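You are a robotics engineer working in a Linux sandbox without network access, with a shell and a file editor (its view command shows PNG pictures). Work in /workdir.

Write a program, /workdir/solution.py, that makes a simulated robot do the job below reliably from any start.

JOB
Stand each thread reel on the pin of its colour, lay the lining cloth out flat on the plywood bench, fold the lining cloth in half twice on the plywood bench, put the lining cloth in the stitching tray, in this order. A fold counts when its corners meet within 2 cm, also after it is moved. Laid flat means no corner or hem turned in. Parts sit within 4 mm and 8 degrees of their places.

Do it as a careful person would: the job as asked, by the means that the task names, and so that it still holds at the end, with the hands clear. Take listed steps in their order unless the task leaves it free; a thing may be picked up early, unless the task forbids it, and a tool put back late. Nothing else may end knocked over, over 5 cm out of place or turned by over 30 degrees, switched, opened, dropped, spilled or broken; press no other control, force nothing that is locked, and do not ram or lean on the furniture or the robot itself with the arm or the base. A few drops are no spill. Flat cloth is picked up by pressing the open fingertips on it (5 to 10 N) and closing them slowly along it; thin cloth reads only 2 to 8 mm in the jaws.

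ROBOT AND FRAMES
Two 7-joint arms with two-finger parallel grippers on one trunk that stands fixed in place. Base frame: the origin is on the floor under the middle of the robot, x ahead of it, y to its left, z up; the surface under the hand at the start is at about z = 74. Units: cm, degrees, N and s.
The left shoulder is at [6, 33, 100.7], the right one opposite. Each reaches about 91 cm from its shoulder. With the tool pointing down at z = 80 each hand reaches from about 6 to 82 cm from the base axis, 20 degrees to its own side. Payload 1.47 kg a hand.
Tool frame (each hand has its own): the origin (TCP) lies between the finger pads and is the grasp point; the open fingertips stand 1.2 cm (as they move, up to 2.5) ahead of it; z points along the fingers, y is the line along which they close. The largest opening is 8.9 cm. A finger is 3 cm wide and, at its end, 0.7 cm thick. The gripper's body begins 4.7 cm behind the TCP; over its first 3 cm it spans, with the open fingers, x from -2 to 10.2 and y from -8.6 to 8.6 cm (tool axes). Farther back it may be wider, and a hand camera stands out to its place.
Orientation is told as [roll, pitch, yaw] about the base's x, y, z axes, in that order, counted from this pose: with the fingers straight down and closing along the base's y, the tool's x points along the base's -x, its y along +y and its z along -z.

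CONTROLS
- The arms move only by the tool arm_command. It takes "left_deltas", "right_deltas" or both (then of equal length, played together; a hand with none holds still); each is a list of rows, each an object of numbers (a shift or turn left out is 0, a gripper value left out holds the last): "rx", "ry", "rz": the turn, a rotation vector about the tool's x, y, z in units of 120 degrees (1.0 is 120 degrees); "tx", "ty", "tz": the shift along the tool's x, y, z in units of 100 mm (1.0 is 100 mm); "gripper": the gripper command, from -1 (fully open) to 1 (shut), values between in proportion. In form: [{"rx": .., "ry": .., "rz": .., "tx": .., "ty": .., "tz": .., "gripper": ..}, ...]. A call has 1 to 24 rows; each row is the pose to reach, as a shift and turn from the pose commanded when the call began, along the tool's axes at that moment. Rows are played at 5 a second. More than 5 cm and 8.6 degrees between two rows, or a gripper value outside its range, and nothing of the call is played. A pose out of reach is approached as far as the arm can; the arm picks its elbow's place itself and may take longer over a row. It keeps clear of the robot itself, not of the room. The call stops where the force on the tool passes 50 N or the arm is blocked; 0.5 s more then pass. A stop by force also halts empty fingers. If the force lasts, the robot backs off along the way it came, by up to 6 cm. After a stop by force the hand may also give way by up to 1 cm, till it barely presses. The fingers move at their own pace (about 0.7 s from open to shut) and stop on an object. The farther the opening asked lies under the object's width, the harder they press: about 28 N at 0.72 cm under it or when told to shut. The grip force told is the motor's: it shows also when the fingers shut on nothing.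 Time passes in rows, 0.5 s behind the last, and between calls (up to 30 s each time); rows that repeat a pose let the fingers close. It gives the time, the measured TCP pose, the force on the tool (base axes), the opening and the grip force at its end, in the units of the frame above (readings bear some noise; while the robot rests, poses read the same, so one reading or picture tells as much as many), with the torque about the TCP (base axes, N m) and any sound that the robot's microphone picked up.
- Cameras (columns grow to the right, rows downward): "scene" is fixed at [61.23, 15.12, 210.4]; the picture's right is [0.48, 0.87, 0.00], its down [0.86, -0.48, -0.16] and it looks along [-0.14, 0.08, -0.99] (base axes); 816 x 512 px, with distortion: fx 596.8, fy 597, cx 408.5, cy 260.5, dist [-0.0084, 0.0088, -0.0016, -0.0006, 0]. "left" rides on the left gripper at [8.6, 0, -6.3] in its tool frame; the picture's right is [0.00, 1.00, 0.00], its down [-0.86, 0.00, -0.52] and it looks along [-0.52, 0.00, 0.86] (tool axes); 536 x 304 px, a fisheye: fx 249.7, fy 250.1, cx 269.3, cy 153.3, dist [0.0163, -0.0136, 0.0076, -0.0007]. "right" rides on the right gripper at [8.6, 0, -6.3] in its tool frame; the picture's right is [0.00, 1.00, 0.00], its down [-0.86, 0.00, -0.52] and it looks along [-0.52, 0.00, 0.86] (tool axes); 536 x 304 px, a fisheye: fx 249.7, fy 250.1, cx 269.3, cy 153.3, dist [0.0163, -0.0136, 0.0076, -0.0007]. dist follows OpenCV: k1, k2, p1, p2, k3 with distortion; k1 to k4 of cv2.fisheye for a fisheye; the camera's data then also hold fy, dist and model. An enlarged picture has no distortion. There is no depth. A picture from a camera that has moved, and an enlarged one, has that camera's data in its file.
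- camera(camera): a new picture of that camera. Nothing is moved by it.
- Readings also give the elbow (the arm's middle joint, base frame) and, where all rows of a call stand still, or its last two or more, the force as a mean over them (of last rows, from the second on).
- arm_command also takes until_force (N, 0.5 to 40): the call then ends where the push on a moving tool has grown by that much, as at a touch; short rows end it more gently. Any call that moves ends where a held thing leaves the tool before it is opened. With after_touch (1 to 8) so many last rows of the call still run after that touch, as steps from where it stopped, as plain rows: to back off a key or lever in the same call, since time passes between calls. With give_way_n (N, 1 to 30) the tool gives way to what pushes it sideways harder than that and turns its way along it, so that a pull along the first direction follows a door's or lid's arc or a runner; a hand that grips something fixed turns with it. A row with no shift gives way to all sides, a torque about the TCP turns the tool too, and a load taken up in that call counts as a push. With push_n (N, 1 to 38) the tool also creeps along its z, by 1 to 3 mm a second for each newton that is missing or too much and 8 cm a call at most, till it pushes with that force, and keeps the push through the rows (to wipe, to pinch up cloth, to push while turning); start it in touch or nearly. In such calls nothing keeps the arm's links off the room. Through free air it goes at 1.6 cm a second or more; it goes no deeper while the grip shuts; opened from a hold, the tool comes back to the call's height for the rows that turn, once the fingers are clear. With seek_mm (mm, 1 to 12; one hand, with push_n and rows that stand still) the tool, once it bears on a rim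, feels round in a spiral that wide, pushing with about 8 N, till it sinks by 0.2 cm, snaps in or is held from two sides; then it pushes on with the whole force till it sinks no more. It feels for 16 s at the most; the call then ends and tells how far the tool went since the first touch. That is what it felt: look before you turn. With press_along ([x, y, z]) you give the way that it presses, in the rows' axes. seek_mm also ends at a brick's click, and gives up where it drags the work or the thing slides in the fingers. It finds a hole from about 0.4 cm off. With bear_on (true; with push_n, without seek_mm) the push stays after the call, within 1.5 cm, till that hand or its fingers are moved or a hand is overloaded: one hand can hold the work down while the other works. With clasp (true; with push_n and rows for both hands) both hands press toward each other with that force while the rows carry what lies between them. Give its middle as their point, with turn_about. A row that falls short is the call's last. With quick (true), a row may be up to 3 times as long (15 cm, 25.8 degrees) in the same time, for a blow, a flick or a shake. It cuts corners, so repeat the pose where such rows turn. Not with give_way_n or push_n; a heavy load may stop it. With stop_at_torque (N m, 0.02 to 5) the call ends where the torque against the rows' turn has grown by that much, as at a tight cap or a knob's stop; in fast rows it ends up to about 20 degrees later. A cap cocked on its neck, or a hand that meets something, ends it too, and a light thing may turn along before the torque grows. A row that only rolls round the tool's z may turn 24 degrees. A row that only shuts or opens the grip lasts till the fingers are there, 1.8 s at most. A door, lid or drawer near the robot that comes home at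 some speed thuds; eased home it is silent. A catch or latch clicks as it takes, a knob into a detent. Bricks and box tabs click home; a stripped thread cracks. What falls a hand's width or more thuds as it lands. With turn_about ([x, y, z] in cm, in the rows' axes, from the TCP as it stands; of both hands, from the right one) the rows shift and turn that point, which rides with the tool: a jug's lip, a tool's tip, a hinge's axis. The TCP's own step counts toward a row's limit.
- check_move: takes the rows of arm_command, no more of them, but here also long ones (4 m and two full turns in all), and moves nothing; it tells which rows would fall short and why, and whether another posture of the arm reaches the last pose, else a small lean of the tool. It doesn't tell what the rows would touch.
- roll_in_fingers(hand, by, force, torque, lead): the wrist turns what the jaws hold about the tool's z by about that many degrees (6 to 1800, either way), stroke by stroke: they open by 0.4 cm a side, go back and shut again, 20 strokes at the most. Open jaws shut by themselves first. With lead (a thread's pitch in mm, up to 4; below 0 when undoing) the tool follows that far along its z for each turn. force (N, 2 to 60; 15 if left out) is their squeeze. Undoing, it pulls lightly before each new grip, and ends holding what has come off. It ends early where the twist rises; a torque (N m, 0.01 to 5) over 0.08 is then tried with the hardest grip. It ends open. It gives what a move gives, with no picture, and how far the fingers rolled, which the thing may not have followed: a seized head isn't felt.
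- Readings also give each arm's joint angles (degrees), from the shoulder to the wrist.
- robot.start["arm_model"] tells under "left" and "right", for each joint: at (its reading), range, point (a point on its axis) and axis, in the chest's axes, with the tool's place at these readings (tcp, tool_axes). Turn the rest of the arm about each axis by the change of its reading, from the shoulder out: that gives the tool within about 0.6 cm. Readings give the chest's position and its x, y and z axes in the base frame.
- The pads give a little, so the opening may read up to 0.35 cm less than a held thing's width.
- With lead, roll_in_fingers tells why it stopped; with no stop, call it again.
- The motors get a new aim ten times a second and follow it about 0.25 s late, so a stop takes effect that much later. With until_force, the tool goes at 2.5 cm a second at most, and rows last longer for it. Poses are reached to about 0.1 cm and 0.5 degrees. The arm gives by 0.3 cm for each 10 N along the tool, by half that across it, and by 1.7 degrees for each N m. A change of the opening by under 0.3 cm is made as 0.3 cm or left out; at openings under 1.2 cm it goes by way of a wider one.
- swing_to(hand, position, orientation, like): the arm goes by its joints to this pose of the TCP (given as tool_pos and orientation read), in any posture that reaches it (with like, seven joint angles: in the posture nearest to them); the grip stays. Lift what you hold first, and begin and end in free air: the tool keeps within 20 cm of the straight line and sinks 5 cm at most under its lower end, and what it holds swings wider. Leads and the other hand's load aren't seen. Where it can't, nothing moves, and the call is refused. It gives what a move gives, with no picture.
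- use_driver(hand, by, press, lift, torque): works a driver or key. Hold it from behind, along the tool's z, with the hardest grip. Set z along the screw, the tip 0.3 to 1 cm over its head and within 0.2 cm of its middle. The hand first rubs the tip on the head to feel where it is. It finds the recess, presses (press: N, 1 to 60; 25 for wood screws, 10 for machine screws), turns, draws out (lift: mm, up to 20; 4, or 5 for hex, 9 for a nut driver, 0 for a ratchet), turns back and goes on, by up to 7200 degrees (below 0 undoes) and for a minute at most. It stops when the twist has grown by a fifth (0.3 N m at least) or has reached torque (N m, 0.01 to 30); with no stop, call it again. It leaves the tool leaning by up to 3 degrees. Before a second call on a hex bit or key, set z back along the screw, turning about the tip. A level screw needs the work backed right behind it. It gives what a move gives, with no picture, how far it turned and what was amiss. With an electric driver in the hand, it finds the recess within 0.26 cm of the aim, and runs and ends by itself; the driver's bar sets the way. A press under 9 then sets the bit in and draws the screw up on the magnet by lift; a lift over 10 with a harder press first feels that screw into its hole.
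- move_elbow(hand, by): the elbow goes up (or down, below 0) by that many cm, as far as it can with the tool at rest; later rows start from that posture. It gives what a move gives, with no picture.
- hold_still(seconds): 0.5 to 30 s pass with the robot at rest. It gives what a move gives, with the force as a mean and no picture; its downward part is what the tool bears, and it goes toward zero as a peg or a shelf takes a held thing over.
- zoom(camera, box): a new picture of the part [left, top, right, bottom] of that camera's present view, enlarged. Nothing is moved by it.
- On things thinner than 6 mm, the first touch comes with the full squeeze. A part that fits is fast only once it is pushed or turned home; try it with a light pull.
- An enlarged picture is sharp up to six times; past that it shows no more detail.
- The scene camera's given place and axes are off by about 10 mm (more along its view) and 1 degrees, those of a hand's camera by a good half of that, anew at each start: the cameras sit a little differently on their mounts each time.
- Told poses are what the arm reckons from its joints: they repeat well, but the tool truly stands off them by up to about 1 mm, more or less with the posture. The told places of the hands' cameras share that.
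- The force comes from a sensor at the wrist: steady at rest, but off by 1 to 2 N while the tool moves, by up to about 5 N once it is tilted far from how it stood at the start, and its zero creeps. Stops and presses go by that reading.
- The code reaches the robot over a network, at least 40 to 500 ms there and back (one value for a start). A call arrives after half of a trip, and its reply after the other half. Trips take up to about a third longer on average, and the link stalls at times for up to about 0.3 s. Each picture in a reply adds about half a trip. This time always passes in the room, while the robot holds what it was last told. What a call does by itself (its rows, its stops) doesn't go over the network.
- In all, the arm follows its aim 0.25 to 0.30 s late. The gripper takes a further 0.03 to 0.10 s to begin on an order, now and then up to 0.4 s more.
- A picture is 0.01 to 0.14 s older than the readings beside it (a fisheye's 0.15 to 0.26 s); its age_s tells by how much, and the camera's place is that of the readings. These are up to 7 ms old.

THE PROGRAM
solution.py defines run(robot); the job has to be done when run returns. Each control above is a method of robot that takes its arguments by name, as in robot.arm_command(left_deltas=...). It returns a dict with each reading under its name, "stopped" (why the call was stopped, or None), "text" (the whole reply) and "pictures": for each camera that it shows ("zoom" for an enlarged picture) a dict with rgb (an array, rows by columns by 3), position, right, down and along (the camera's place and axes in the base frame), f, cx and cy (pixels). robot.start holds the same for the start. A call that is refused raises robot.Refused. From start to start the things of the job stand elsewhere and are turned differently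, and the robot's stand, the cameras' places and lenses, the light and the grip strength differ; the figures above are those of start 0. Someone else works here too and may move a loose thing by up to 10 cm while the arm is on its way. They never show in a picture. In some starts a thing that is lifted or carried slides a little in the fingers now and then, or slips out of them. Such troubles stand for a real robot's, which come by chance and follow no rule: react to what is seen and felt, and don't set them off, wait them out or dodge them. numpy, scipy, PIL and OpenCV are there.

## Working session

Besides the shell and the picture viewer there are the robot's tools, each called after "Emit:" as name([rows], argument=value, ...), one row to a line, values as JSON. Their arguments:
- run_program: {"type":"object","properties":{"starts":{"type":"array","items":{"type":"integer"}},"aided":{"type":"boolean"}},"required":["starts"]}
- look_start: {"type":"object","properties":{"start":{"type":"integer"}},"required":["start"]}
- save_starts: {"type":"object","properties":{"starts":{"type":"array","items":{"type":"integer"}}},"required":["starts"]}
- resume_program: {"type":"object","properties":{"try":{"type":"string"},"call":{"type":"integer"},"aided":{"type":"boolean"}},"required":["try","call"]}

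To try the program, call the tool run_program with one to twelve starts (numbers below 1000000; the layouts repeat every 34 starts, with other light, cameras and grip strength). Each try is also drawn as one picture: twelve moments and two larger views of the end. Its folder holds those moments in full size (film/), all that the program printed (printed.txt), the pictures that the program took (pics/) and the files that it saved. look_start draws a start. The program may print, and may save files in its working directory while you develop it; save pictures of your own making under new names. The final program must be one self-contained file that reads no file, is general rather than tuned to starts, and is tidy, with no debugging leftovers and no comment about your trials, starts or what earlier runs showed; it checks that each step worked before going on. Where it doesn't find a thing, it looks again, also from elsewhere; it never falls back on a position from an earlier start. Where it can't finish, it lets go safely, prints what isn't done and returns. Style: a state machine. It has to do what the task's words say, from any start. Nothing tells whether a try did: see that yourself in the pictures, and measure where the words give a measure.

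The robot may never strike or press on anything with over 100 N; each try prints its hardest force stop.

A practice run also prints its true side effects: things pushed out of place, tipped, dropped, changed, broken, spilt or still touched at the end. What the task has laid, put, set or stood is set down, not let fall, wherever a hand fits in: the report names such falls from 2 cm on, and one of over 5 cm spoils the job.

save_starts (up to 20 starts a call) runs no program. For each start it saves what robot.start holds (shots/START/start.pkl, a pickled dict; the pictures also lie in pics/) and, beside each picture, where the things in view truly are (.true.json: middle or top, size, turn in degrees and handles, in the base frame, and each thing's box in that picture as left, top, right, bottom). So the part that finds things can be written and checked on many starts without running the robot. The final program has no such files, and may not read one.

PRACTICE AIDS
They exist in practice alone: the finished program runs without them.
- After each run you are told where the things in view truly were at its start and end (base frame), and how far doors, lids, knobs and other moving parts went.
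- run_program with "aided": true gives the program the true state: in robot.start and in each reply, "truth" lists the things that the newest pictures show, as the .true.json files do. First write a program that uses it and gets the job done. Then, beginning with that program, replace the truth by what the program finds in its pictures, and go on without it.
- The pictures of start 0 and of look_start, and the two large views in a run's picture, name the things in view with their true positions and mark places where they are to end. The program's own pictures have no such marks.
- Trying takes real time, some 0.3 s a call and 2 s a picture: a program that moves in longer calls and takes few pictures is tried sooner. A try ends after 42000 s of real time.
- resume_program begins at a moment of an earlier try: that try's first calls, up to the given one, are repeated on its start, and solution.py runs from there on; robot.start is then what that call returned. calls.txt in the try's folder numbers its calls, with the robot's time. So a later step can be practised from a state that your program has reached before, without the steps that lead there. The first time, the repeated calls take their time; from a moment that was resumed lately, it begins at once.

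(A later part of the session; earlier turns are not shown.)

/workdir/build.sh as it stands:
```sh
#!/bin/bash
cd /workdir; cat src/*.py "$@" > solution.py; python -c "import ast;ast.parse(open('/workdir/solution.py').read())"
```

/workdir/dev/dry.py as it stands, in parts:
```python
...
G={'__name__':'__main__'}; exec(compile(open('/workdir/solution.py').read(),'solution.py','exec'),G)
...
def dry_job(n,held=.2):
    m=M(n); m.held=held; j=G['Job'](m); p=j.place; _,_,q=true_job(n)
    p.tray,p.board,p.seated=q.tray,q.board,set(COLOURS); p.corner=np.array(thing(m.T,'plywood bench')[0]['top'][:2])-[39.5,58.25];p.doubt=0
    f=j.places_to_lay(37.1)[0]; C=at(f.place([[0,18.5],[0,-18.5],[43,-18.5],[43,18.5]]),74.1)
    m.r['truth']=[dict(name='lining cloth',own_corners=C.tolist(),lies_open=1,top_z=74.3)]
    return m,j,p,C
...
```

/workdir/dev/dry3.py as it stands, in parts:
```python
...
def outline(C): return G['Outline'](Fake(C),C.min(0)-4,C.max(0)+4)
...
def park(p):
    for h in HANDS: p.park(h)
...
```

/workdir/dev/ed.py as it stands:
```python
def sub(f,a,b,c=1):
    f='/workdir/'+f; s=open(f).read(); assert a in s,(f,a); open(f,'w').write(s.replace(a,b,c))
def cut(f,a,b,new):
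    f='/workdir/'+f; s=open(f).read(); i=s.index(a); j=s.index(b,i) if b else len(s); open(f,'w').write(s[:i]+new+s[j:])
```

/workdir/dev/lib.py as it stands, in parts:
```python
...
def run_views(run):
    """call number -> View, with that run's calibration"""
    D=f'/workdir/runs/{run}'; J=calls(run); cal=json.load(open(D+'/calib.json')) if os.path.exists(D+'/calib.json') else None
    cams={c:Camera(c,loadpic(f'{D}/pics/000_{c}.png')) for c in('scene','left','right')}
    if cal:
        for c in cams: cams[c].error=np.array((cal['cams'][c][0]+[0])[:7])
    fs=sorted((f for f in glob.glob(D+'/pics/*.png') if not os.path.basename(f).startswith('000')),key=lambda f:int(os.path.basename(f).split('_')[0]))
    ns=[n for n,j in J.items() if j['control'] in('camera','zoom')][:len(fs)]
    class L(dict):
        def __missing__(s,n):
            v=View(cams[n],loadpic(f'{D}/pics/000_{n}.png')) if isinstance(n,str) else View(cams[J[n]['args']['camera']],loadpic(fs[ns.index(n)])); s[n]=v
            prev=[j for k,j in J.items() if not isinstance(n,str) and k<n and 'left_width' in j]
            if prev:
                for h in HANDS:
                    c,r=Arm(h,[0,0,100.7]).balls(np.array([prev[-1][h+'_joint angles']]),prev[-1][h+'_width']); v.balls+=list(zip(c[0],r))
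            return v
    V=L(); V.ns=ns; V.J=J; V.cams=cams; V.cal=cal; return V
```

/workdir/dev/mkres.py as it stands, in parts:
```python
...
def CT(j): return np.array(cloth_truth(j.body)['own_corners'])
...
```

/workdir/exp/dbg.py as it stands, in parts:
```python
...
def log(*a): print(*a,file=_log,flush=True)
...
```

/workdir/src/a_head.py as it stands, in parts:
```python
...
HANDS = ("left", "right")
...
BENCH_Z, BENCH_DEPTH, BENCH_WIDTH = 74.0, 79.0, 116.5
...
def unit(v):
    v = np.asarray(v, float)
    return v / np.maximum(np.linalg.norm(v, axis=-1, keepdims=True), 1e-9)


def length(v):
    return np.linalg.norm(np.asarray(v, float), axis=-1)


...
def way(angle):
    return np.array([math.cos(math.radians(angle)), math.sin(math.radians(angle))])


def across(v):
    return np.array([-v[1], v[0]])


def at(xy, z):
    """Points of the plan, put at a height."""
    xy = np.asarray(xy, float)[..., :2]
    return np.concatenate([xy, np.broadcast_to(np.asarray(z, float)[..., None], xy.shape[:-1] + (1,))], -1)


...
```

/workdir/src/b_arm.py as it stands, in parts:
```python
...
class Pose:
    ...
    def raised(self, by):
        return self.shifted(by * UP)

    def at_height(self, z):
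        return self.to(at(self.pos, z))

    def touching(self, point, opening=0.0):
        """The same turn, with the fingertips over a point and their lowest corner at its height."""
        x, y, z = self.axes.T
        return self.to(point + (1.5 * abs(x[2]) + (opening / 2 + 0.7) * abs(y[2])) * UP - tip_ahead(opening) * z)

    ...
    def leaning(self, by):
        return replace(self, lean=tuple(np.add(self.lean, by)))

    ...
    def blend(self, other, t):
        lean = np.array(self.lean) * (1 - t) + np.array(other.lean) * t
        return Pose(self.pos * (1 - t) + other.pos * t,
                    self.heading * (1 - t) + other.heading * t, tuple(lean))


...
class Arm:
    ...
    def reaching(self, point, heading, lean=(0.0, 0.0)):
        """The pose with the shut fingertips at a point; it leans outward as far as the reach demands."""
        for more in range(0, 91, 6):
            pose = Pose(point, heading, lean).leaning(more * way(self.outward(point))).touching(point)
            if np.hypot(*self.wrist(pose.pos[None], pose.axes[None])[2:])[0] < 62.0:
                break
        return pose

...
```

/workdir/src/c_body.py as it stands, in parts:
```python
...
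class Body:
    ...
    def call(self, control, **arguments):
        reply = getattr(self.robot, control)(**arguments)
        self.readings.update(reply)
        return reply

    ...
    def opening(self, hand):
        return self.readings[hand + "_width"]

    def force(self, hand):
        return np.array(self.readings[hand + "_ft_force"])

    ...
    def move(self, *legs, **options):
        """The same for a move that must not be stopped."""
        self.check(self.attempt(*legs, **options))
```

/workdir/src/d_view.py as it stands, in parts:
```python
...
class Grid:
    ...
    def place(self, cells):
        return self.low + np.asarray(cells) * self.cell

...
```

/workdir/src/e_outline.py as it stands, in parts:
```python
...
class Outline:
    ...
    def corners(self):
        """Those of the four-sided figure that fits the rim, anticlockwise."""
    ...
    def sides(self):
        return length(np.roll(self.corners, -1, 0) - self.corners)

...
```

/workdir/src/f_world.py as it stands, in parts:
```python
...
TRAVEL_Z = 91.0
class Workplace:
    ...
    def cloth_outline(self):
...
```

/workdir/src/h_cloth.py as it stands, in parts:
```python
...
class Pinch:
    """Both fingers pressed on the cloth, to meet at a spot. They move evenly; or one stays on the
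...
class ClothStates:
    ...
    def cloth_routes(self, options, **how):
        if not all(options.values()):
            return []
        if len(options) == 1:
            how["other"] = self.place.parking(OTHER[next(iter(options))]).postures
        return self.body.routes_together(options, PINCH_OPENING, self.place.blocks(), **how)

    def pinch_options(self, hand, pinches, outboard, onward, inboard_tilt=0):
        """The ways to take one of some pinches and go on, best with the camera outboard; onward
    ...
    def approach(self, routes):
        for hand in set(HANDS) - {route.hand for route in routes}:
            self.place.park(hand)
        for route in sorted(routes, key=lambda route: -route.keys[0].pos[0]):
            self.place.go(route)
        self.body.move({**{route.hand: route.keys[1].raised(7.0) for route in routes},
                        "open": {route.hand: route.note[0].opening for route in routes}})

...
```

```bash
cd /workdir; python dev/mkres.py 016_8:125 016_20:92 016_13:90 016_2:171 016_22:383; cat > exp/y1.py <<'EOF'

Q=dict(d=3.0,out=1.8,step=0.2,force=10.,inset=(1.8,1.8),beyond=0.0,lean=0.0,high=11.,zrel=0.6,wrel=2.2)
def over_routes(self,corners,k):
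    p,q=[corners[k],corners[k-3]],[corners[k-1],corners[k-2]]
    along=unit(p[1]-p[0]); inward=across(along); plans=[]
    for hands in (HANDS,HANDS[::-1]):
        options={}
        for hand,a,b,s,inset in zip(hands,p,q,(1,-1),Q['inset']):
            spot=a+s*inset*along+Q['d']*inward
            goal=b+s*inset*unit(q[1]-q[0])+Q['beyond']*inward
            def onward(pinch,turn,hand=hand,goal=goal):
                arm=self.body.arm[hand]; run=goal-pinch.spot; L=length(run); u=unit(run); H=Q['high']
                for tilt in (0,12,-12,24,-24):
                    end=turn.leaning(tilt*way(turn.heading)).leaning(-Q['lean']*u)
                    mid=turn.blend(end,.5)
                    yield abs(tilt),[turn.touching(at(pinch.spot+.5*u,BENCH_Z+2.5)),
                        arm.reaching(at(pinch.spot+.8*H*u,BENCH_Z+H),mid.heading,mid.lean),
                        arm.reaching(at(goal-1.4*H*u,BENCH_Z+H),mid.heading,mid.lean),
                        end.touching(at(goal-2.5*u,BENCH_Z+2.2)),end.touching(at(goal,BENCH_Z+Q['zrel'])),
                        end.touching(at(goal,BENCH_Z+Q['zrel']),Q['wrel']).at_height(TRAVEL_Z)]
            pinch=Pinch(spot,inward,Q['d']+Q['out'],Q['force'],step=Q['step'])
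            options[hand]=self.pinch_options(hand,[pinch],-s*along,onward,7)
        plans.append(self.cloth_routes(options))
    return min(filter(None,plans),key=total_price,default=[])
def snap(j,hands=HANDS):
    for h in hands: j.body.call('zoom',camera=h,box=[168,90,368,290])
def spread(j):
    c=CT(j); return max(length(a-b) for a in c for b in c)
def over(j,pics=True):
    c=j.cloth.corners; sides=j.cloth.sides; k0=int(np.argmin(sides[:2]+sides[2:]))
    plans=[over_routes(j,c,k) for k in (k0,k0+2)]
    routes=min(filter(None,plans),key=total_price); body=j.body
    j.approach(routes); grips={r.hand:r.note for r in routes}
    j.pinch(grips)
    if pics: snap(j)
    up,hi1,hi2,low,down,clear=({r.hand:r.keys[k] for r in routes} for k in range(2,8))
    body.move({**up,'speed':6.},hi1,hi2,low,{**down,'speed':5.},speed=12.)
    if pics: snap(j)
    body.move({'open':dict.fromkeys(HANDS,Q['wrel']),'wait':.4},{**{h:p.raised(4.) for h,p in down.items()},'speed':5.})
    if pics: snap(j)
    body.move(clear); j.holding={}
    j.cloth=j.place.cloth_outline(); o=j.cloth
    log('RESULT',f'spread {spread(j):.1f} area {o.area:.0f} sides {o.sides} uneven {o.unevenness:.1f}',CT(j).tolist())
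    print('RESULT',f'spread {spread(j):.1f} area {o.area:.0f} sides {o.sides} uneven {o.unevenness:.1f}',CT(j).tolist())
def experiment(name,j):
    j.cloth=j.place.cloth_outline(); log('corners',j.cloth.corners.tolist(),CT(j).tolist())
    over(j)
EOF
./build.sh exp/dbg.py exp/res.py exp/y1.py; cat dev/dry3.py | head -70; cat dev/pics.py
```

```text
from dry import *
import types
G['LIMIT'][:]=[1e9,1e9]
class Fake:
    def __init__(s,C): s.C=np.array(C,np.float32)
    def tones_at(s,P):
        m=np.ones(P.shape[:-1],bool); C=s.C
        sg=np.sign(across(C[1]-C[0])@(C[2]-C[1]))
        for a,b in zip(C,np.roll(C,-1,0)): m&=sg*((b-a)[0]*(P[...,1]-a[1])-(b-a)[1]*(P[...,0]-a[0]))>0
        return np.stack([m*0+.5,m*.84,m*0.],-1).astype(np.float32)
def outline(C): return G['Outline'](Fake(C),C.min(0)-4,C.max(0)+4)
def stretchy(j):
    at_=j.body.attempt
    def att(*legs,**o):
        if o.get('until_force')==2.5: legs=[{h:j.body.pose(h).shifted([0,SIDE[h]*.5]) for h in HANDS}]
        return at_(*legs,**o)
    j.body.attempt=att
def park(p):
    for h in HANDS: p.park(h)
def blunt(C,ks):
    D=[]
    for k in range(4): D+=[C[k]+5*unit(C[k-1]-C[k]),C[k]+5*unit(C[k-3]-C[k])] if k in ks else [C[k]]
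    return np.array(D)
if __name__=='__main__':
  for n in map(int,sys.argv[1:]):
    m,j,p,C=dry_job(n,.4); C=C[:,:2]; out=[n]; t0=time.process_time(); stretchy(j)
    try:
        for ks,ridge in (((0,1),True),((2,3),True),((2,3),False)) if os.environ.get('LIFT','1')=='1' else ():
            G['P']['ridge']=ridge; j.cloth=outline(blunt(C,ks))
            park(p); j.lift_cloth(); out.append('lift '+' '.join(f'{g[0].spot.round()}' for g in j.holding.values())+f' {"R" if j.pleated else "E"} away{j.away:d}'); j.lay_cloth(); out[-1]+=f' w{j.way_laid[1]:.0f} away{j.way_laid[2]:d} d{j.way_laid[3]}'
        j.cloth=outline(C); j.folds=0; j.closed=[]
        for f in (0,1):
            park(p); m.held=(.2,.4)[f]; t1=time.process_time()
            pr,R,cl=j.plan_fold(j.cloth.corners,f); t1=time.process_time()-t1
            if not R: out.append('NOFOLD'); break
            j.plan_fold=lambda *a:(pr,R,cl); j.fold_cloth(); del j.plan_fold
            o=G['P']['opening'][f]/2
            a,b=[r.keys[-3].tips[:2] for r in R]; half=length(a-b)/2+G['P']['inset'][f]; hang=R[0].keys[2].tips[2]-76.5
            C=Frame((a+b)/2,bearing(-cl[-1])).place([(-o,-half),(hang,-half),(hang,half),(-o,half)])
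            out.append(f'f{f} {pr:.0f} in{bearing(R[0].note[0].sweep):.0f} way{bearing(-cl[-1]):.0f} {2*half:.0f}x{hang+o:.0f} {t1:.0f}s')
            j.cloth=outline(C); j.folds=f+1
        else:
            park(p)
            pr,R=j.plan_carry(j.cloth.corners,j.closed); out.append(f'carry {pr:.0f} {[(r.hand[0],round(length(r.keys[-3].lean))) for r in R]}'); j.carry_cloth()
    except G['Setback'] as e: out.append(repr(e))
    print(*out,f'{time.process_time()-t0:.0f}s',sep=' | ',flush=True)
"""pics.py run:n,n,n run:n ... [cols=4] [crop=l,t,r,b] [scale=1]"""
from lib import *
from PIL import Image
kw=dict(a.split('=') for a in sys.argv[1:] if '=' in a); C=int(kw.get('cols',4)); ims=[]
for a in sys.argv[1:]:
    if '=' in a: continue
    run,ns=a.split(':'); V=run_views(run.replace('_','_start'))
    for n in ns.split(','):
      for n in ([k for k in V.ns if int(n.split('-')[0])<=k<=int(n.split('-')[1])] if '-' in n else [int(n)]):
        im=cv2.resize(V[n].rgb,(536,304))
        if 'crop' in kw: l,t,r,b=map(int,kw['crop'].split(',')); im=im[t:b,l:r]
        s=float(kw.get('scale',1)); im=cv2.resize(im,None,fx=s,fy=s,interpolation=cv2.INTER_CUBIC); cv2.putText(im,f'{run}#{n}',(3,14),0,.5,(0,255,255),1); ims.append(im)
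while len(ims)%C: ims.append(ims[0]*0)
Image.fromarray(np.vstack([np.hstack(ims[i:i+C]) for i in range(0,len(ims),C)])).save('/workdir/tmp/a.png'); print(len(ims))
```

```bash
cd /workdir/dev; cat > dry4.py <<'EOF'
from dry3 import *
for n,C in ((8,[[31.9,28.8],[32.8,-8.5],[54.3,-8.0],[53.4,29.3]]),(20,[[34.2,28.6],[33.9,-9.],[55.5,-9.2],[55.9,28.4]]),(13,[[33.9,34.4],[33.6,-3.],[55.1,-3.],[55.4,34.4]])):
    m,j,p,_=dry_job(n,.4); park(p); j.cloth=outline(np.array(C)); c=j.cloth.corners; s=j.cloth.sides; k0=int(np.argmin(s[:2]+s[2:]))
    for k in (k0,k0+2):
        t=time.process_time(); R=G['over_routes'](j,c,k)
        print(n,k,[(r.hand,r.keys[1].pos.round(),round(r.keys[1].heading),np.round(r.keys[1].lean),np.round(r.keys[-2].lean),round(r.price)) for r in R],f'{time.process_time()-t:.1f}s')
EOF
python dry4.py 2>&1 | tail -12
```

```text
8 1 [] 0.1s
8 3 [] 0.1s
20 0 [('right', array([35., -8., 77.]), 179, array([7., 2.]), array([ 7., -0.]), 0), ('left', array([54., -9., 77.]), -1, array([-14.,   2.]), array([-14.,   0.]), 17)] 0.8s
20 2 [('right', array([36., 28., 77.]), 179, array([ 7., -2.]), array([ 7., -0.]), 0), ('left', array([55., 28., 77.]), -1, array([-14.,  -2.]), array([-14.,   0.]), 7)] 0.7s
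13 0 [('right', array([35., -2., 77.]), 180, array([7., 2.]), array([19.,  0.]), 12), ('left', array([54., -2., 77.]), 0, array([-7.,  2.]), array([-7., -0.]), 0)] 0.6s
13 2 [] 0.5s
```

Emit:
resume_program(try="016_start20", call=92, aided=true)

```text
start 20: the program ran to its end; ended at 271 s after 13 calls; force stops 0; side effects: lining is still touched; picture: runs/017_start20/film.png
truly, at the start (base frame, cm): stitching tray middle [53.5, -31.5, 76.7], turned -107.0 degrees; thread reel middle [48.2, 25.4, 76.8], turned 66.0 degrees; thread reel middle [65.4, 40.9, 76.8], turned 28.0 degrees; thread reel middle [46.1, 39.0, 77.7], turned -103.0 degrees; thread reel middle [52.1, 37.6, 77.7], turned -103.0 degrees; thread reel middle [55.7, 26.3, 76.8], turned 60.0 degrees; lining cloth middle [50.4, 6.6, 76.1], its own corners [[56.4, 12.8, 74.1], [61.0, 2.3, 74.1], [47.2, -4.9, 74.1], [38.3, 17.3, 74.1]], 28% lying open; plywood bench top [64.5, 0.7, 74.0], turned -90.0 degrees; stitching tray top [50.1, -30.4, 74.5], turned -107.0 degrees; reel board middle [46.1, 39.0, 74.4], turned -103.0 degrees
truly, at the end (base frame, cm): stitching tray middle [53.5, -31.5, 76.7], turned -107.0 degrees; thread reel middle [57.8, 49.4, 76.8], turned 91.0 degrees; thread reel middle [65.4, 40.9, 76.8], turned 28.0 degrees; thread reel middle [46.1, 39.0, 77.7], turned -103.0 degrees; thread reel middle [52.1, 37.6, 77.7], turned -103.0 degrees; thread reel middle [51.7, 49.5, 76.8], turned 88.0 degrees; lining cloth middle [45.5, 9.8, 74.2], its own corners [[55.6, 26.0, 74.6], [55.6, -8.2, 74.8], [55.8, -8.8, 74.1], [55.9, 26.6, 74.1]], 49% lying open; plywood bench top [64.5, 0.7, 74.0], turned -90.0 degrees; stitching tray top [50.1,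 -30.4, 74.5], turned -107.0 degrees; reel board middle [46.1, 39.0, 74.4], turned -103.0 degrees
^^^^^^^^^^^^^^
  File "solution.py", line 2420, in experiment
    over(j)
    ~~~~^^^
  File "solution.py", line 2407, in over
    j.pinch(grips)
    ~~~~~~~^^^^^^^
  File "solution.py", line 2326, in _pinched
    _pinch(self,grips)
    ~~~~~~^^^^^^^^^^^^
  File "solution.py", line 1841, in pinch
    self.body.check(self.body.play(tracks, aims))
    ~~~~~~~~~~~~~~~^^^^^^^^^^^^^^^^^^^^^^^^^^^^^^
  File "solution.py", line 388, in check
    raise Setback(reply["stopped"])
<run_path>.Setback: stopped in row 14 (right hand): the held thing left the tool; the commanded pose is now the measured one
```

```bash
cd /workdir; tail -22 runs/017_start20/log.txt | cut -c1-260 | head -14; ls runs/017_start20 runs/017_start20/film; grep -h "held thing" runs/016_start*/log.txt | cut -c1-60 | sort | uniq -c | sort -rn | head -20
```

```text
        stopped in row 14 (right hand): the held thing left the tool; the commanded pose is now the measured one
      C 55.6,26.0,74.6 55.6,-8.2,74.8 55.8,-8.8,74.1 55.9,26.6,74.1 0.49 76.1
CRASH Traceback (most recent call last):
  File "solution.py", line 2371, in run
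    try: experiment(*resumed(robot))
         ~~~~~~~~~~^^^^^^^^^^^^^^^^^
  File "solution.py", line 2420, in experiment
    over(j)
    ~~~~^^^
  File "solution.py", line 2407, in over
    j.pinch(grips)
    ~~~~~~~^^^^^^^
  File "solution.py", line 2326, in _pinched
    _pinch(self,grips)
runs/017_start20:
calib.json
calls.txt
film
film.png
joints.jsonl
log.txt
pics
printed.txt
solution.py

runs/017_start20/film:
00_0s.png
01_19s.png
02_40s.png
03_58s.png
04_77s.png
05_95s.png
06_116s.png
07_145s.png
08_176s.png
09_210s.png
10_247s.png
11_271s.png
      8 SETBACK stopped in row 1 (right hand): the held thing left t
      8         stopped in row 1 (right hand): the held thing left t
      7 SETBACK stopped in row 1 (left hand): the held thing left th
      7         stopped in row 1 (left hand): the held thing left th
      3 SETBACK stopped in row 11 (left hand): the held thing left t
      3         stopped in row 11 (left hand): the held thing left t
      2 SETBACK stopped in row 5 (right hand): the held thing left t
      2 SETBACK stopped in row 4 (left hand): the held thing left th
      2 SETBACK stopped in row 11 (right hand): the held thing left 
      2         stopped in row 6 (right hand): the held thing left t
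      2         stopped in row 5 (right hand): the held thing left t
      2         stopped in row 4 (left hand): the held thing left th
      2         stopped in row 11 (right hand): the held thing left 
      1 SETBACK stopped in row 6 (right hand): the held thing left t
      1 SETBACK stopped in row 3 (right hand): the held thing left t
      1 SETBACK stopped in row 3 (left hand): the held thing left th
      1 SETBACK stopped in row 18 (left hand): the held thing left t
      1 SETBACK stopped in row 16 (right hand): the held thing left 
      1 SETBACK stopped in row 14 (left hand): the held thing left t
      1 SETBACK stopped in row 13 (right hand): the held thing left 
```

View /workdir/runs/017_start20/film.png

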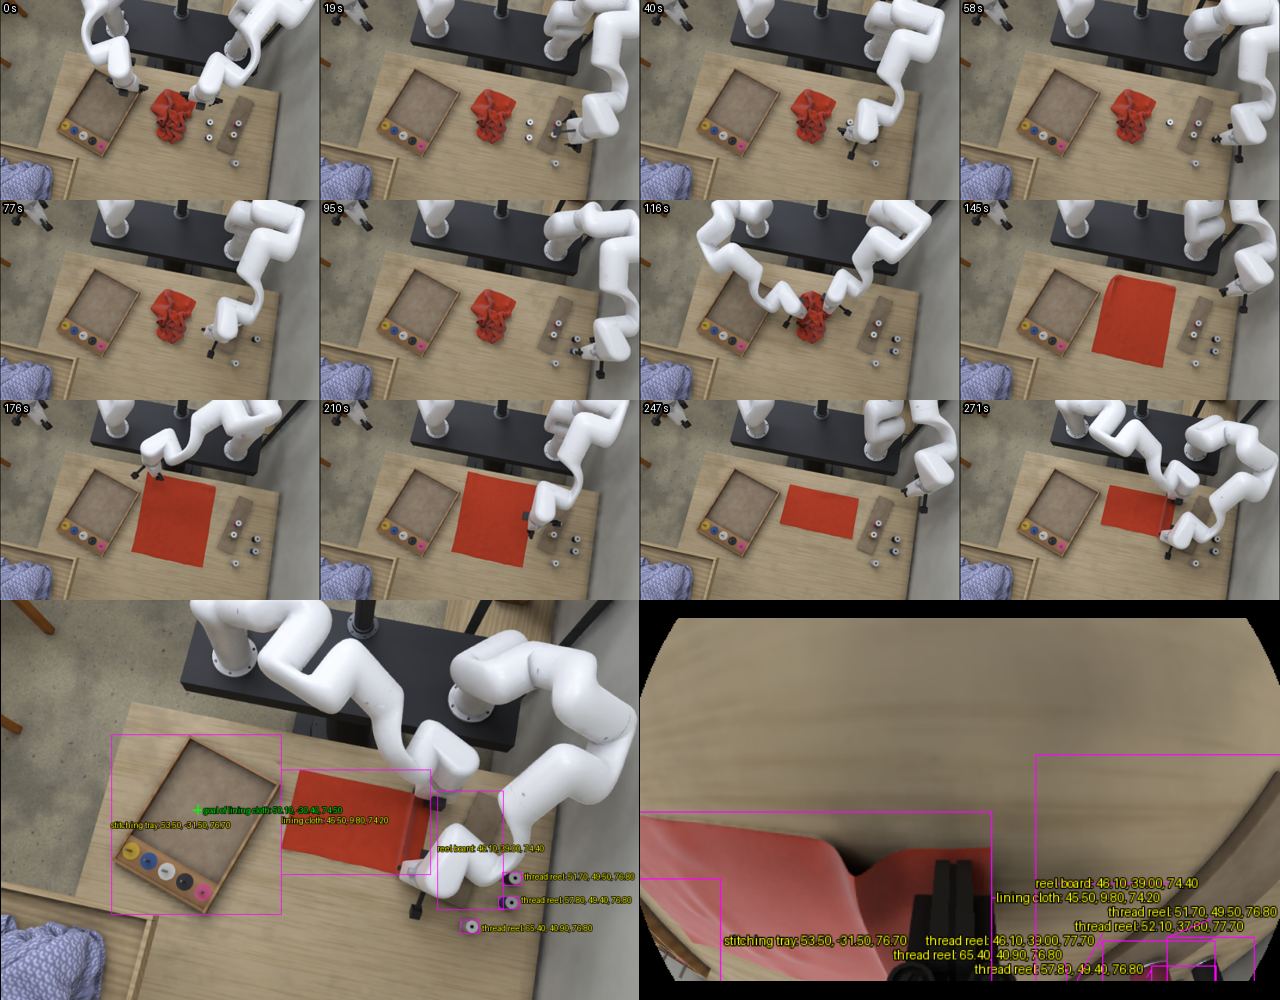

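```bash
cd /workdir; sed -i 's/^Q=dict(d=3.0,out=1.8,step=0.2,force=10./Q=dict(d=3.1,out=1.8,step=0.03,force=14./' exp/y1.py; python - <<'EOF'
import sys; sys.path.insert(0,'dev')
from ed import *
sub('exp/dbg.py',"""w{self.opening(h)} F{self.force(h)}\"""","""w{self.opening(h)} F{self.force(h)} T{np.round(np.array(r[h+'_wrist_torque'])@p.axes,2)}\"""")
EOF
./build.sh exp/dbg.py exp/res.py exp/y1.py; grep -n "#[0-9]* \[" runs/017_start20/log.txt | tail -4 | cut -c1-260
```

```text
8:  #6 [262.8s real 17 cpu 5] swing  R [36.   28.34 90.98] h180 l[ 7. -2.] w3.51 F[0.  0.2 0.2] dq 101 off 2.3
9:  #7 [264.4s real 19 cpu 5] arm_c  L [54.79 28.22 83.58] h-0 l[-7. -2.] w4.81 F[ 0.  -0.2  0.6] R [36.09 28.33 83.55] h179 l[ 7. -2.] w4.81 F[ 0.1 -0.1 -0.1]
11:  #8 [266.6s real 22 cpu 5] arm_c  L [54.77 28.21 76.58] h-1 l[-7. -1.] w4.81 F[ 0.  -0.4  1.3] R [35.95 28.3  76.61] h179 l[ 7. -2.] w4.84 F[-0.1  0.5  0.6]
13:  #9 [270.9s real 43 cpu 5] arm_c  L [54.79 25.94 76.95] h-0 l[-7. -3.] w0.6 F[-0.5  0.2  2.3] R [35.97 25.94 76.91] h180 l[ 7. -3.] w0.0 F[-0.1  0.2  0. ]
```

Emit:
resume_program(try="016_start20", call=92, aided=true)

```text
start 20: the program ran to its end; ended at 274 s after 16 calls; force stops 0; side effects: none; picture: runs/018_start20/film.png
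truly, at the start (base frame, cm): stitching tray middle [53.5, -31.5, 76.7], turned -107.0 degrees; thread reel middle [48.2, 25.4, 76.8], turned 66.0 degrees; thread reel middle [65.4, 40.9, 76.8], turned 28.0 degrees; thread reel middle [46.1, 39.0, 77.7], turned -103.0 degrees; thread reel middle [52.1, 37.6, 77.7], turned -103.0 degrees; thread reel middle [55.7, 26.3, 76.8], turned 60.0 degrees; lining cloth middle [50.4, 6.6, 76.1], its own corners [[56.4, 12.8, 74.1], [61.0, 2.3, 74.1], [47.2, -4.9, 74.1], [38.3, 17.3, 74.1]], 28% lying open; plywood bench top [64.5, 0.7, 74.0], turned -90.0 degrees; stitching tray top [50.1, -30.4, 74.5], turned -107.0 degrees; reel board middle [46.1, 39.0, 74.4], turned -103.0 degrees
truly, at the end (base frame, cm): stitching tray middle [53.5, -31.5, 76.7], turned -107.0 degrees; thread reel middle [57.8, 49.4, 76.8], turned 91.0 degrees; thread reel middle [65.4, 40.9, 76.8], turned 28.0 degrees; thread reel middle [46.1, 39.0, 77.7], turned -103.0 degrees; thread reel middle [52.1, 37.6, 77.7], turned -103.0 degrees; thread reel middle [51.7, 49.5, 76.8], turned 88.0 degrees; lining cloth middle [45.4, 9.8, 74.1], its own corners [[55.3, 27.1, 75.4], [55.4, -8.5, 74.8], [55.6, -9.2, 74.1], [56.1, 28.1, 74.3]], 50% lying open; plywood bench top [64.5, 0.7, 74.0], turned -90.0 degrees; stitching tray top [50.1, -30.4, 74.5], turned -107.0 degrees; reel board middle [46.1, 39.0, 74.4], turned -103.0 degrees
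^^
  File "solution.py", line 2420, in experiment
    over(j)
    ~~~~^^^
  File "solution.py", line 2410, in over
    body.move({**up,'speed':6.},hi1,hi2,low,{**down,'speed':5.},speed=12.)
    ~~~~~~~~~^^^^^^^^^^^^^^^^^^^^^^^^^^^^^^^^^^^^^^^^^^^^^^^^^^^^^^^^^^^^^
  File "solution.py", line 569, in move
    self.check(self.attempt(*legs, **options))
    ~~~~~~~~~~^^^^^^^^^^^^^^^^^^^^^^^^^^^^^^^^
  File "solution.py", line 388, in check
    raise Setback(reply["stopped"])
<run_path>.Setback: stopped in row 3 (right hand): the held thing left the tool; the commanded pose is now the measured one
```

```bash
cd /workdir; d=$(ls -d runs/* | tail -1); echo $d; grep -v "^        " $d/log.txt | tail -24 | cut -c1-260; ls $d/pics
```

```text
runs/018_start20
  #9 [270.8s real 41 cpu 5] arm_c  L [54.74 25.65 76.86] h-0 l[-7. -0.] w0.0 F[ 0.2 -0.2  0.2] T[ 0.03 -0.02  0.02] R [35.88 25.77 76.77] h180 l[ 7. -1.] w0.0 F[-0.2  0.4  1. ] T[ 0.05 -0.02 -0.03]
      C 54.3,25.6,74.3 55.4,-8.5,74.8 55.6,-9.2,74.1 56.1,27.9,74.2 0.5 75.8
  PINCH right spot [36.26 25.73] in -90 layers 1 ridge False open 4.9 F 14.0 h180 lean [ 7. -0.] -> w 0.0
  PINCH left spot [54.44 25.61] in -90 layers 1 ridge False open 4.9 F 14.0 h-0 lean [-7.  0.] -> w 0.0
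  #10 zoom left
  #11 zoom right
  #12 [273.7s real 53 cpu 5] arm_c  L [54.7  24.58 79.58] h-0 l[-7.  0.] w0.0 F[ 0.  -0.5  0.5] T[0.07 0.02 0.02] R [35.91 24.72 79.57] h179 l[ 7. -0.] w0.0 F[-0.3 -0.3 -0.2] T[-0.   -0.05 -0.03]
      C 55.3,27.1,75.4 55.4,-8.5,74.8 55.6,-9.2,74.1 56.1,28.1,74.3 0.5 75.4
CRASH Traceback (most recent call last):
  File "solution.py", line 2371, in run
    try: experiment(*resumed(robot))
  File "solution.py", line 2420, in experiment
    over(j)
    ~~~~^^^
  File "solution.py", line 2410, in over
    body.move({**up,'speed':6.},hi1,hi2,low,{**down,'speed':5.},speed=12.)
    ~~~~~~~~~^^^^^^^^^^^^^^^^^^^^^^^^^^^^^^^^^^^^^^^^^^^^^^^^^^^^^^^^^^^^^
  File "solution.py", line 569, in move
    self.check(self.attempt(*legs, **options))
    ~~~~~~~~~~^^^^^^^^^^^^^^^^^^^^^^^^^^^^^^^^
  File "solution.py", line 388, in check
    raise Setback(reply["stopped"])
<run_path>.Setback: stopped in row 3 (right hand): the held thing left the tool; the commanded pose is now the measured one

123_zoom.json
123_zoom.png
125_left.json
125_left.png
126_right.json
126_right.png
127_scene.json
127_scene.png
128_scene.json
128_scene.png
129_zoom.json
129_zoom.png
138_zoom.json
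138_zoom.png
139_zoom.json
139_zoom.png
```

```bash
cd /workdir; cat > dev/mz.py <<'EOF'
"""mz.py [run] [n,n,..] [cols=3] [h=400]: montage of a run's pictures (default: the last run's zooms after the first outline)"""
import sys,glob,os,cv2,numpy as np
kw=dict(a.split('=') for a in sys.argv[1:] if '=' in a); ar=[a for a in sys.argv[1:] if '=' not in a]
runs=[r for a in ar if not ',' in a and len(a)>=3 for r in sorted(glob.glob(f'/workdir/runs/{a}*'))] or [sorted(glob.glob('/workdir/runs/*'))[-1]]
H=int(kw.get('h',400)); ims=[]
for d in runs:
    fs=sorted(glob.glob(d+'/pics/*.png'),key=lambda f:int(os.path.basename(f).split('_')[0]))
    sc=[i for i,f in enumerate(fs) if f.endswith('left.png')]
    fs=[f for f in fs[(sc[-1] if sc else 0)+int(kw.get('skip',5)):] if 'zoom' in f or 'all' in kw]
    if 'pick' in kw: fs=[fs[int(i)] for i in kw['pick'].split(',') if -len(fs)<=int(i)<len(fs)]
    for f in fs:
        im=cv2.imread(f); s=H/max(im.shape[:2]); im=cv2.resize(im,None,fx=s,fy=s,interpolation=cv2.INTER_AREA)
        if 'gain' in kw: im=np.clip((im.astype(float)-im[...,2].mean()*0)*float(kw['gain']),0,255).astype(np.uint8)
        c=np.zeros((H,H,3),np.uint8); c[:im.shape[0],:im.shape[1]]=im[:H,:H]; cv2.putText(c,os.path.basename(d)[:3]+':'+os.path.basename(f)[:3],(3,14),0,.5,(0,255,255),1); ims.append(c)
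C=int(kw.get('cols',min(4,len(ims))))
while len(ims)%C: ims.append(ims[0]*0)
cv2.imwrite('/workdir/tmp/a.png',np.vstack([np.hstack(ims[i:i+C]) for i in range(0,len(ims),C)])); print(len(ims))
EOF
python dev/mz.py; grep -A0 "#8 " runs/018_start20/log.txt | cut -c1-260
```

```text
2
  #8 [267.1s real 23 cpu 5] arm_c  L [54.76 28.08 76.61] h-0 l[-7. -0.] w4.91 F[-0.2 -0.5  2.4] T[0.   0.02 0.03] R [35.92 28.22 76.63] h180 l[ 7. -0.] w4.91 F[-0.1 -0.1  2. ] T[ 0.1   0.02 -0.03]
```

View /workdir/tmp/a.png

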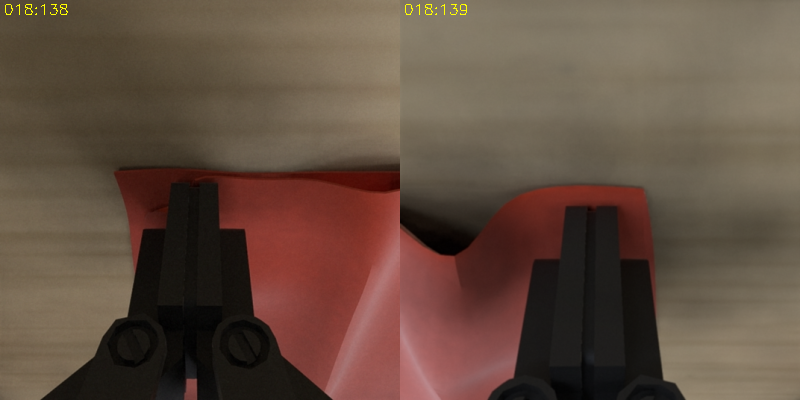

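```bash
cd /workdir/dev; cat hg.py; python hg.py 016 1 | cut -c1-250 | head -60
```

```text
"""corners while a fold hangs, lands and is let go: along the crease / back / up, in the order of the hanging layers"""
from ev import *
kind=sys.argv[2]
for r in runs(sys.argv[1]):
    E=events(r); J={j['n']:j for j in map(json.loads,open(f'/workdir/runs/{r}/joints.jsonl'))}
    for i,e in enumerate(E[:-1]):
        if e['name'] in('fold','carry') and E[i-1].get('f')==kind and len(pinches(e))==2 and 'area' in E[i+1] and E[i+1]['area']<(900,600,600)[int(kind)]:
            k=next(j for j,l in enumerate(e['lines']) if l.startswith('  PINCH')); nC=sum(l.startswith('      C ') for l in e['lines'][:k])
            Cs=e['Cs'][nC:]; H=lambda n:np.array([J[n][h+'_tool_pos'] for h in HANDS_]) if 0 else np.array([J[n][h+'_tool_pos'] for h in('left','right')])
            hi=max(range(len(Cs)),key=lambda j:(round(H(Cs[j][0])[:,2].mean()) if j<len(Cs)-1 else 0,j)); n,_,C=Cs[hi]; h=H(n); hl=H(Cs[-2][0]); C1=E[i+1]['C1']
            u=h[0,:2]-h[1,:2]; u/=np.linalg.norm(u); b=np.array([-u[1],u[0]]); b*=np.sign((h.mean(0)-hl.mean(0))[:2]@b)
            if kind!='0': u*=np.sign((C.mean(0)-h.mean(0))[:2]@u)
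            f=lambda C,h:np.column_stack([(C-h.mean(0))[:,:2]@u,(C-h.mean(0))[:,:2]@b,C[:,2]-74])
            A,B,D=f(C,h),f(Cs[-2][2],hl),f(C1,hl); o=np.argsort(A[:,1]) if kind!='0' else np.lexsort((A[:,1],A[:,0]>0))
            print(r[9:],e['n'],[p[4] for p in pinches(e)],'hang u',A[o,0].round(1),'b',A[o,1].round(1),'z',A[o,2].round(1),'| end u',D[o,0].round(1),'b',D[o,1].round(1),'rel',(D-B)[o,1].round(1))
1 246 [0.41, 0.33] hang u [10.6 12.6  9.8  9.1] b [-1.4 -0.6  1.4  2.1] z [1.6 4.  1.6 2.2] | end u [10.5 12.6 10.3  9.6] b [15.8 12.5 15.8 15.7] rel [ 0.   0.   0.  -0.1]
2 286 [0.33, 0.3] hang u [ 8.4  8.2  5.8 10.4] b [-2.6 -1.  -0.8  1.9] z [4.  3.2 0.1 2.5] | end u [ 8.   8.7  6.5 10.6] b [12.7 14.1 18.  15.5] rel [0. 0. 0. 0.]
2 383 [0.37, 0.33] hang u [10.9  9.4  9.5 10.2] b [-2.1  0.9  1.4  2. ] z [2.2 2.7 0.3 2.3] | end u [11.7 10.4 10.  10.6] b [14.9 15.4 17.2 15.8] rel [0. 0. 0. 0.]
3 219 [0.29, 0.59] hang u [ 6.6  9.9 10.5  8.8] b [-3.5 -2.   0.7  1.4] z [0.1 2.7 2.  1.8] | end u [ 7.2 11.  10.9 10. ] b [19.5 14.1 15.8 16. ] rel [0.  0.1 0.  0. ]
3 307 [0.33, 0.29] hang u [0.1 3.  8.3 9.9] b [-10.3  -2.1  -0.9   0.3] z [0.3 0.1 2.4 2. ] | end u [ 1.7 -0.1  9.4 10.4] b [10.2 16.3 14.5 16. ] rel [0.  0.1 0.  0.2]
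4 148 [0.32, 0.29] hang u [ 9.8  9.3  9.9 10.6] b [-2.9 -0.5  0.3  3.2] z [2.8 2.7 1.  3.1] | end u [11.6 11.4 11.3 11.7] b [13.7 13.8 16.6 15.1] rel [-0.   0.   0.1  0.1]
4 415 [0.32, 0.29] hang u [10.3  9.5  7.9 10.2] b [-1.9  0.1  1.   1.8] z [2.6 0.7 3.5 2.5] | end u [11.6  9.9  7.6 10.4] b [13.9 17.1 12.8 15.6] rel [0.  0.1 0.1 0.1]
9 218 [0.53, 0.64] hang u [9.  6.2 9.4 9.9] b [-5.1 -2.5 -1.  -0.4] z [3.6 0.1 1.4 2.5] | end u [ 8.   6.6  9.9 10.3] b [12.7 18.6 16.2 15.3] rel [ 0.1  0.   0.1 -0.1]
9 369 [0.64, 0.33] hang u [ 9.   9.4  7.6 10.3] b [-2.4 -0.1  0.6  2.1] z [3.2 1.9 0.8 2.2] | end u [ 9.7  9.8  8.1 10.6] b [11.6 15.8 16.6 15.6] rel [0. 0. 0. 0.]
10 112 [0.31, 0.68] hang u [10.1 10.6 10.9  5.6] b [-1.8 -1.7  1.9  2.9] z [2.7 2.9 3.1 1.2] | end u [ 7.9  8.6 10.2  5.2] b [16.2 15.8 16.2 17.8] rel [0.  0.  0.1 0. ]
13 90 [0.35, 0.29] hang u [ 7.6 10.4 10.5 10.7] b [-2.9 -0.5  1.5  2.5] z [1.1 2.7 1.9 2.3] | end u [ 8.1 11.5 11.1 11.2] b [16.2 14.1 15.5 15.3] rel [0. 0. 0. 0.]
13 243 [0.33, 0.68] hang u [ 8.1 10.2  9.6  9.3] b [-1.2 -1.  -0.1 -0.1] z [0.7 2.2 2.4 2.5] | end u [ 8.8 10.6 10.6 10. ] b [17.1 13.9 14.2 15.5] rel [0.  0.  0.1 0.1]
16 225 [0.32, 0.29] hang u [10.8 10.7  9.5  8.9] b [-2.3 -1.   2.6  2.7] z [1.  2.1 3.8 1.4] | end u [10.9 10.5  9.4  9.1] b [14.  14.2 14.6 16.7] rel [0.  0.1 0.1 0.1]
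16 370 [0.29, 0.32] hang u [9.2 9.3 9.8 8.2] b [-2.4  0.8  0.9  2. ] z [3.  0.1 2.1 0.3] | end u [9.4 9.8 9.8 8.5] b [11.9 16.5 15.3 17.1] rel [-0.  0.  0.  0.]
17 335 [0.59, 0.37] hang u [10.3 10.9 10.1  9.9] b [-1.9  0.8  0.9  1.1] z [2.  2.1 2.5 2.1] | end u [10.3 10.8 10.6 10.4] b [13.4 15.9 15.6 15.5] rel [0. 0. 0. 0.]
20 92 [0.31, 0.31] hang u [10.3 10.5 10.  10.7] b [-2.1 -1.   0.4  2.4] z [2.5 2.1 0.1 2.6] | end u [10.7 10.8  9.6 10.4] b [14.9 15.1 18.  15.8] rel [0. 0. 0. 0.]
22 299 [0.32, 0.28] hang u [10.1  9.1  9.4 12.9] b [-0.9 -0.8  0.4  0.6] z [2.2 0.1 2.7 4.3] | end u [10.4  9.2  9.3 13. ] b [14.6 17.4 15.5 13. ] rel [0.  0.  0.1 0.1]
22 436 [0.28, 0.28] hang u [10.9  8.5  8.  10.6] b [-2.2 -0.6 -0.1  2.2] z [2.2 0.1 0.1 2.6] | end u [11.2  9.9  9.  11. ] b [14.3 17.6 17.3 15.4] rel [0. 0. 0. 0.]
```

```bash
cd /workdir/dev; cat sl.py; python sl.py 016 1 | cut -c1-250 | head -40; cat ev.py
```

```text
"""how far each corner moves during the fold pinches, along the sweep"""
from ev import *
for kind in sys.argv[2]:
 for r in runs(sys.argv[1]):
    E=events(r)
    for i,e in enumerate(E[:-1]):
        if e['name'] in('fold','carry') and E[i-1].get('f')==kind and pinches(e):
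            k=next(j for j,l in enumerate(e['lines']) if l.startswith('  PINCH')); nC=sum(l.startswith('      C ') for l in e['lines'][:k])
            if not nC: continue
            C0,C1=E[i-1]['C1'],e['Cs'][nC-1][2]; ps=pinches(e); s=np.array([np.cos(np.radians(ps[0][2])),np.sin(np.radians(ps[0][2]))]); mid=np.mean([p[1] for p in ps],0)
            side=(C0[:,:2]-mid)@s; d=(C1-C0)[:,:2]@s; o=np.lexsort((-C0[:,2],side>0)); P=e['P']
            F=[re.findall(r'F\[(.*?)\]',l) for l in e['lines'][:k] if 'arm_c' in l][-2:]
            end=E[i+1].get('C1')
            print(r[9:],e['n'],('sw' if P.get('sweep') else 'ev',P['force'][1],P.get('tilt',(0,0))[1]) if kind=='1' else (P.get('carrydepth'),P.get('carrystep')) if kind=='2' else '',[p[4] for p in ps],'side',side[o].round(1),'z',(C0[o,2]-74).round(1),'moved',d[o].round(1),'Fz',[[float(f.split()[2]) for f in ff] for ff in F])
1 235 ('ev', 16.0, 18) [1.41, 0.3] side [-18.7 -18.6  18.5  18.3] z [0.5 0.4 1.3 0.5] moved [ 3.5  2.6 -3.6 -3.7] Fz [[3.6, 1.3], [0.4, 0.2]]
1 246 ('ev', 10.0, 18) [0.41, 0.33] side [-18.4 -17.1  18.2  17.8] z [0.7 0.2 1.1 0.5] moved [ 3.7  4.7 -3.2 -3.1] Fz [[2.8, 1.8], [0.3, 0.3]]
2 171 ('sw', 10.0, 7) [1.48, 0.7] side [-23.  -22.7  13.9  14.2] z [1.1 0.9 0.1 0.1] moved [ 7.6  7.4 -0.4 -0.2] Fz [[1.7, 3.5], [-0.3, 1.9]]
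2 286 ('sw', 10.0, 7) [0.33, 0.3] side [-20.9 -23.5  14.7  12. ] z [1.6 0.1 0.6 0.1] moved [ 8.5  6.4 -0.1  0. ] Fz [[1.5, 2.4], [0.3, 1.2]]
2 383 ('sw', 16.0, 18) [0.37, 0.33] side [-22.9 -23.4  14.7  12. ] z [0.4 0.1 0.4 0.1] moved [8.1 7.1 0.3 0.6] Fz [[2.5, 2.4], [0.6, 1.1]]
3 219 ('sw', 10.0, 18) [0.29, 0.59] side [-22.5 -23.3  15.   14.4] z [1.2 0.1 0.4 0.2] moved [7.8 7.5 0.2 0.2] Fz [[2.7, 2.1], [0.8, 0.4]]
3 307 ('sw', 16.0, 18) [0.33, 0.29] side [-22.3 -23.3  11.5  15. ] z [1.1 0.5 1.1 0.1] moved [ 7.5  2.7  0.5 -0. ] Fz [[2.0, 2.6], [0.3, 0.4]]
4 106 ('sw', 16.0, 18) [0.29, 1.41] side [-23.1 -22.9  14.3  14.4] z [0.9 0.1 0.1 0.1] moved [ 7.8  8.  -0.9 -0.2] Fz [[1.8, 2.4], [0.5, 0.1]]
4 148 ('ev', 16.0, 18) [0.32, 0.29] side [-18.6 -18.3  18.2  18.7] z [1.3 0.4 0.7 0.1] moved [ 4.1  3.8 -3.8 -2.9] Fz [[1.6, 2.4], [0.1, 0.3]]
4 299 ('ev', 10.0, 7) [1.28, 1.28] side [-18.2 -18.9  18.4  18.7] z [0.2 0.1 0.6 0.1] moved [ 3.6  3.  -4.1 -3.3] Fz [[3.3, 2.4], [1.5, 0.7]]
4 415 ('sw', 10.0, 7) [0.32, 0.29] side [-23.2 -20.9  13.8  14.6] z [0.1 0.1 0.2 0.1] moved [8.6 7.7 0.9 1.3] Fz [[2.1, 2.6], [0.1, 0.8]]
8 125 ('ev', 10.0, 7) [0.27, 0.27] side [-18.6 -18.7  18.7  18.4] z [0.1 0.1 0.1 0.1] moved [ 2.9  3.9 -2.3 -3.3] Fz [[3.0, 0.9], [0.0, -0.1]]
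8 344 ('sw', 16.0, 18) [0.45, 0.24] side [-23.8 -22.   15.2  13.6] z [0.3 0.1 0.1 0.1] moved [ 9.7  4.   0.6 -0.2] Fz [[2.3, 0.2], [3.0, 0.4]]
9 218 ('sw', 16.0, 7) [0.53, 0.64] side [-22.8 -22.9  14.1  13.9] z [0.5 0.3 0.1 0.1] moved [8.  8.3 0.1 0.2] Fz [[1.3, 1.3], [-0.1, 0.2]]
9 369 ('ev', 10.0, 18) [0.64, 0.33] side [-19.1 -17.9  18.4  18.8] z [0.8 0.1 0.1 0.1] moved [ 4.1  3.2 -3.4 -3.3] Fz [[0.9, 1.4], [1.8, 0.6]]
10 112 ('ev', 16.0, 7) [0.31, 0.68] side [-19.2 -17.8  18.3  19.3] z [0.5 0.2 0.5 0.5] moved [ 4.2  4.  -5.2 -3.1] Fz [[1.9, 0.3], [3.0, 0.0]]
13 90 ('ev', 16.0, 18) [0.35, 0.29] side [-19.3 -18.6  18.7  18. ] z [0.5 0.1 1.  0.9] moved [ 4.3  3.6 -1.9 -3.3] Fz [[1.0, 4.0], [0.6, 1.1]]
13 243 ('ev', 16.0, 18) [0.33, 0.68] side [-18.  -18.6  19.1  18.5] z [0.1 0.1 0.1 0.1] moved [ 3.5  2.6 -4.  -3.7] Fz [[0.5, 2.7], [0.0, 0.1]]
16 225 ('ev', 10.0, 7) [0.32, 0.29] side [-17.5 -18.7  18.5  17.9] z [1.5 0.9 1.6 1.3] moved [ 3.6  2.4 -4.1 -2.5] Fz [[1.4, 1.2], [0.2, 0.0]]
16 370 ('sw', 16.0, 7) [0.29, 0.32] side [-23.2 -22.8  13.3  14.6] z [0.9 0.7 2.  0.5] moved [8.2 6.2 0.6 1. ] Fz [[0.7, 1.4], [-0.2, -0.5]]
17 165 ('sw', 16.0, 7) [0.3, 0.22] side [-22.8 -23.   14.   13.8] z [1.9 0.1 0.1 0.1] moved [ 8.3  8.3 -0.5 -0.7] Fz [[3.0, 2.1], [-0.2, 0.1]]
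17 335 ('ev', 10.0, 7) [0.59, 0.37] side [-18.7 -18.   18.8  18.4] z [0.1 0.1 1.  0.1] moved [ 4.3  4.  -4.  -3.8] Fz [[3.0, 1.4], [0.3, 0.7]]
20 92 ('sw', 16.0, 18) [0.31, 0.31] side [-23.2 -22.9  14.2  14.8] z [0.6 0.1 0.8 0.1] moved [ 8.1  7.9 -0.5  0.5] Fz [[2.4, 2.9], [1.2, 0.1]]
22 299 ('ev', 16.0, 18) [0.32, 0.28] side [-18.5 -19.8  17.7  19.2] z [0.3 0.1 0.6 0.1] moved [ 3.5  3.2 -4.9 -4.2] Fz [[2.2, 3.0], [-0.3, 1.4]]
22 383 ('ev', 10.0, 18) [1.48, 0.36] side [-18.5 -18.7  18.8  18.5] z [0.2 0.1 0.7 0.6] moved [ 3.6  1.8 -3.4 -3.2] Fz [[1.4, 2.6], [-0.8, 2.3]]
22 436 ('ev', 10.0, 7) [0.28, 0.28] side [-18.2 -18.9  18.9  18.8] z [0.1 0.1 1.  0.1] moved [ 3.9  2.5 -4.3 -2.9] Fz [[3.4, 2.4], [2.2, 0.9]]
"""events of a run's cloth stage"""
import re,glob,sys,json,ast,numpy as np
np.set_printoptions(precision=1,suppress=True,linewidth=200)
def events(run):
    """list of states: dict(name, lines, C0, C1, P, t, look)"""
    out=[];C=None;P=None;t=0;n=0;cur=None
    for l in open(f'/workdir/runs/{run}/log.txt'):
        m=re.match(r'  #(\d+)(?: \[([\d.]+)s)?',l)
        if m: n=int(m.group(1)); t=float(m.group(2) or t)
        if l.startswith('PARAM'): P=ast.literal_eval(l[6:])
        elif l.startswith('STATE'): cur=dict(name=l.split()[1].replace('_cloth',''),lines=[],Cs=[],C0=C,P=P,t=t,n=n,run=run); out.append(cur)
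        elif l.startswith('      C '):
            C=np.array([[float(x) for x in p.split(',')] for p in l.split()[1:5]]); cur['Cs'].append((n,t,C))
        elif l.startswith('  LOOK'):
            m=re.search(r'area (\d+).*uneven ([\d.]+) folds (\w+)',l); cur.update(area=int(m.group(1)),u=float(m.group(2)),f=m.group(3),nl=n)
            k=re.search(r'\(([\d.]+), (\[\[.*\]\])\)',l)
            if k: C=np.array(ast.literal_eval(k.group(2))); cur['open']=float(k.group(1))
        if cur is not None: cur['lines'].append(l); cur['C1']=C
    return out
def runs(N): return [d.split('/')[-1] for d in sorted(glob.glob(f'/workdir/runs/{N}_start*'),key=lambda d:int(d.split('start')[-1]))]
def pinches(e):
    return [(m.group(1),np.array(m.group(2).split(),float),float(m.group(3)),m.group(4)=='True',float(m.group(5))) for l in e['lines'] for m in [re.match(r'  PINCH (\w+) spot \[(.*?)\] in (-?\d+).*ridge (\w+).* w ([\d.]+)',l)] if m]
```

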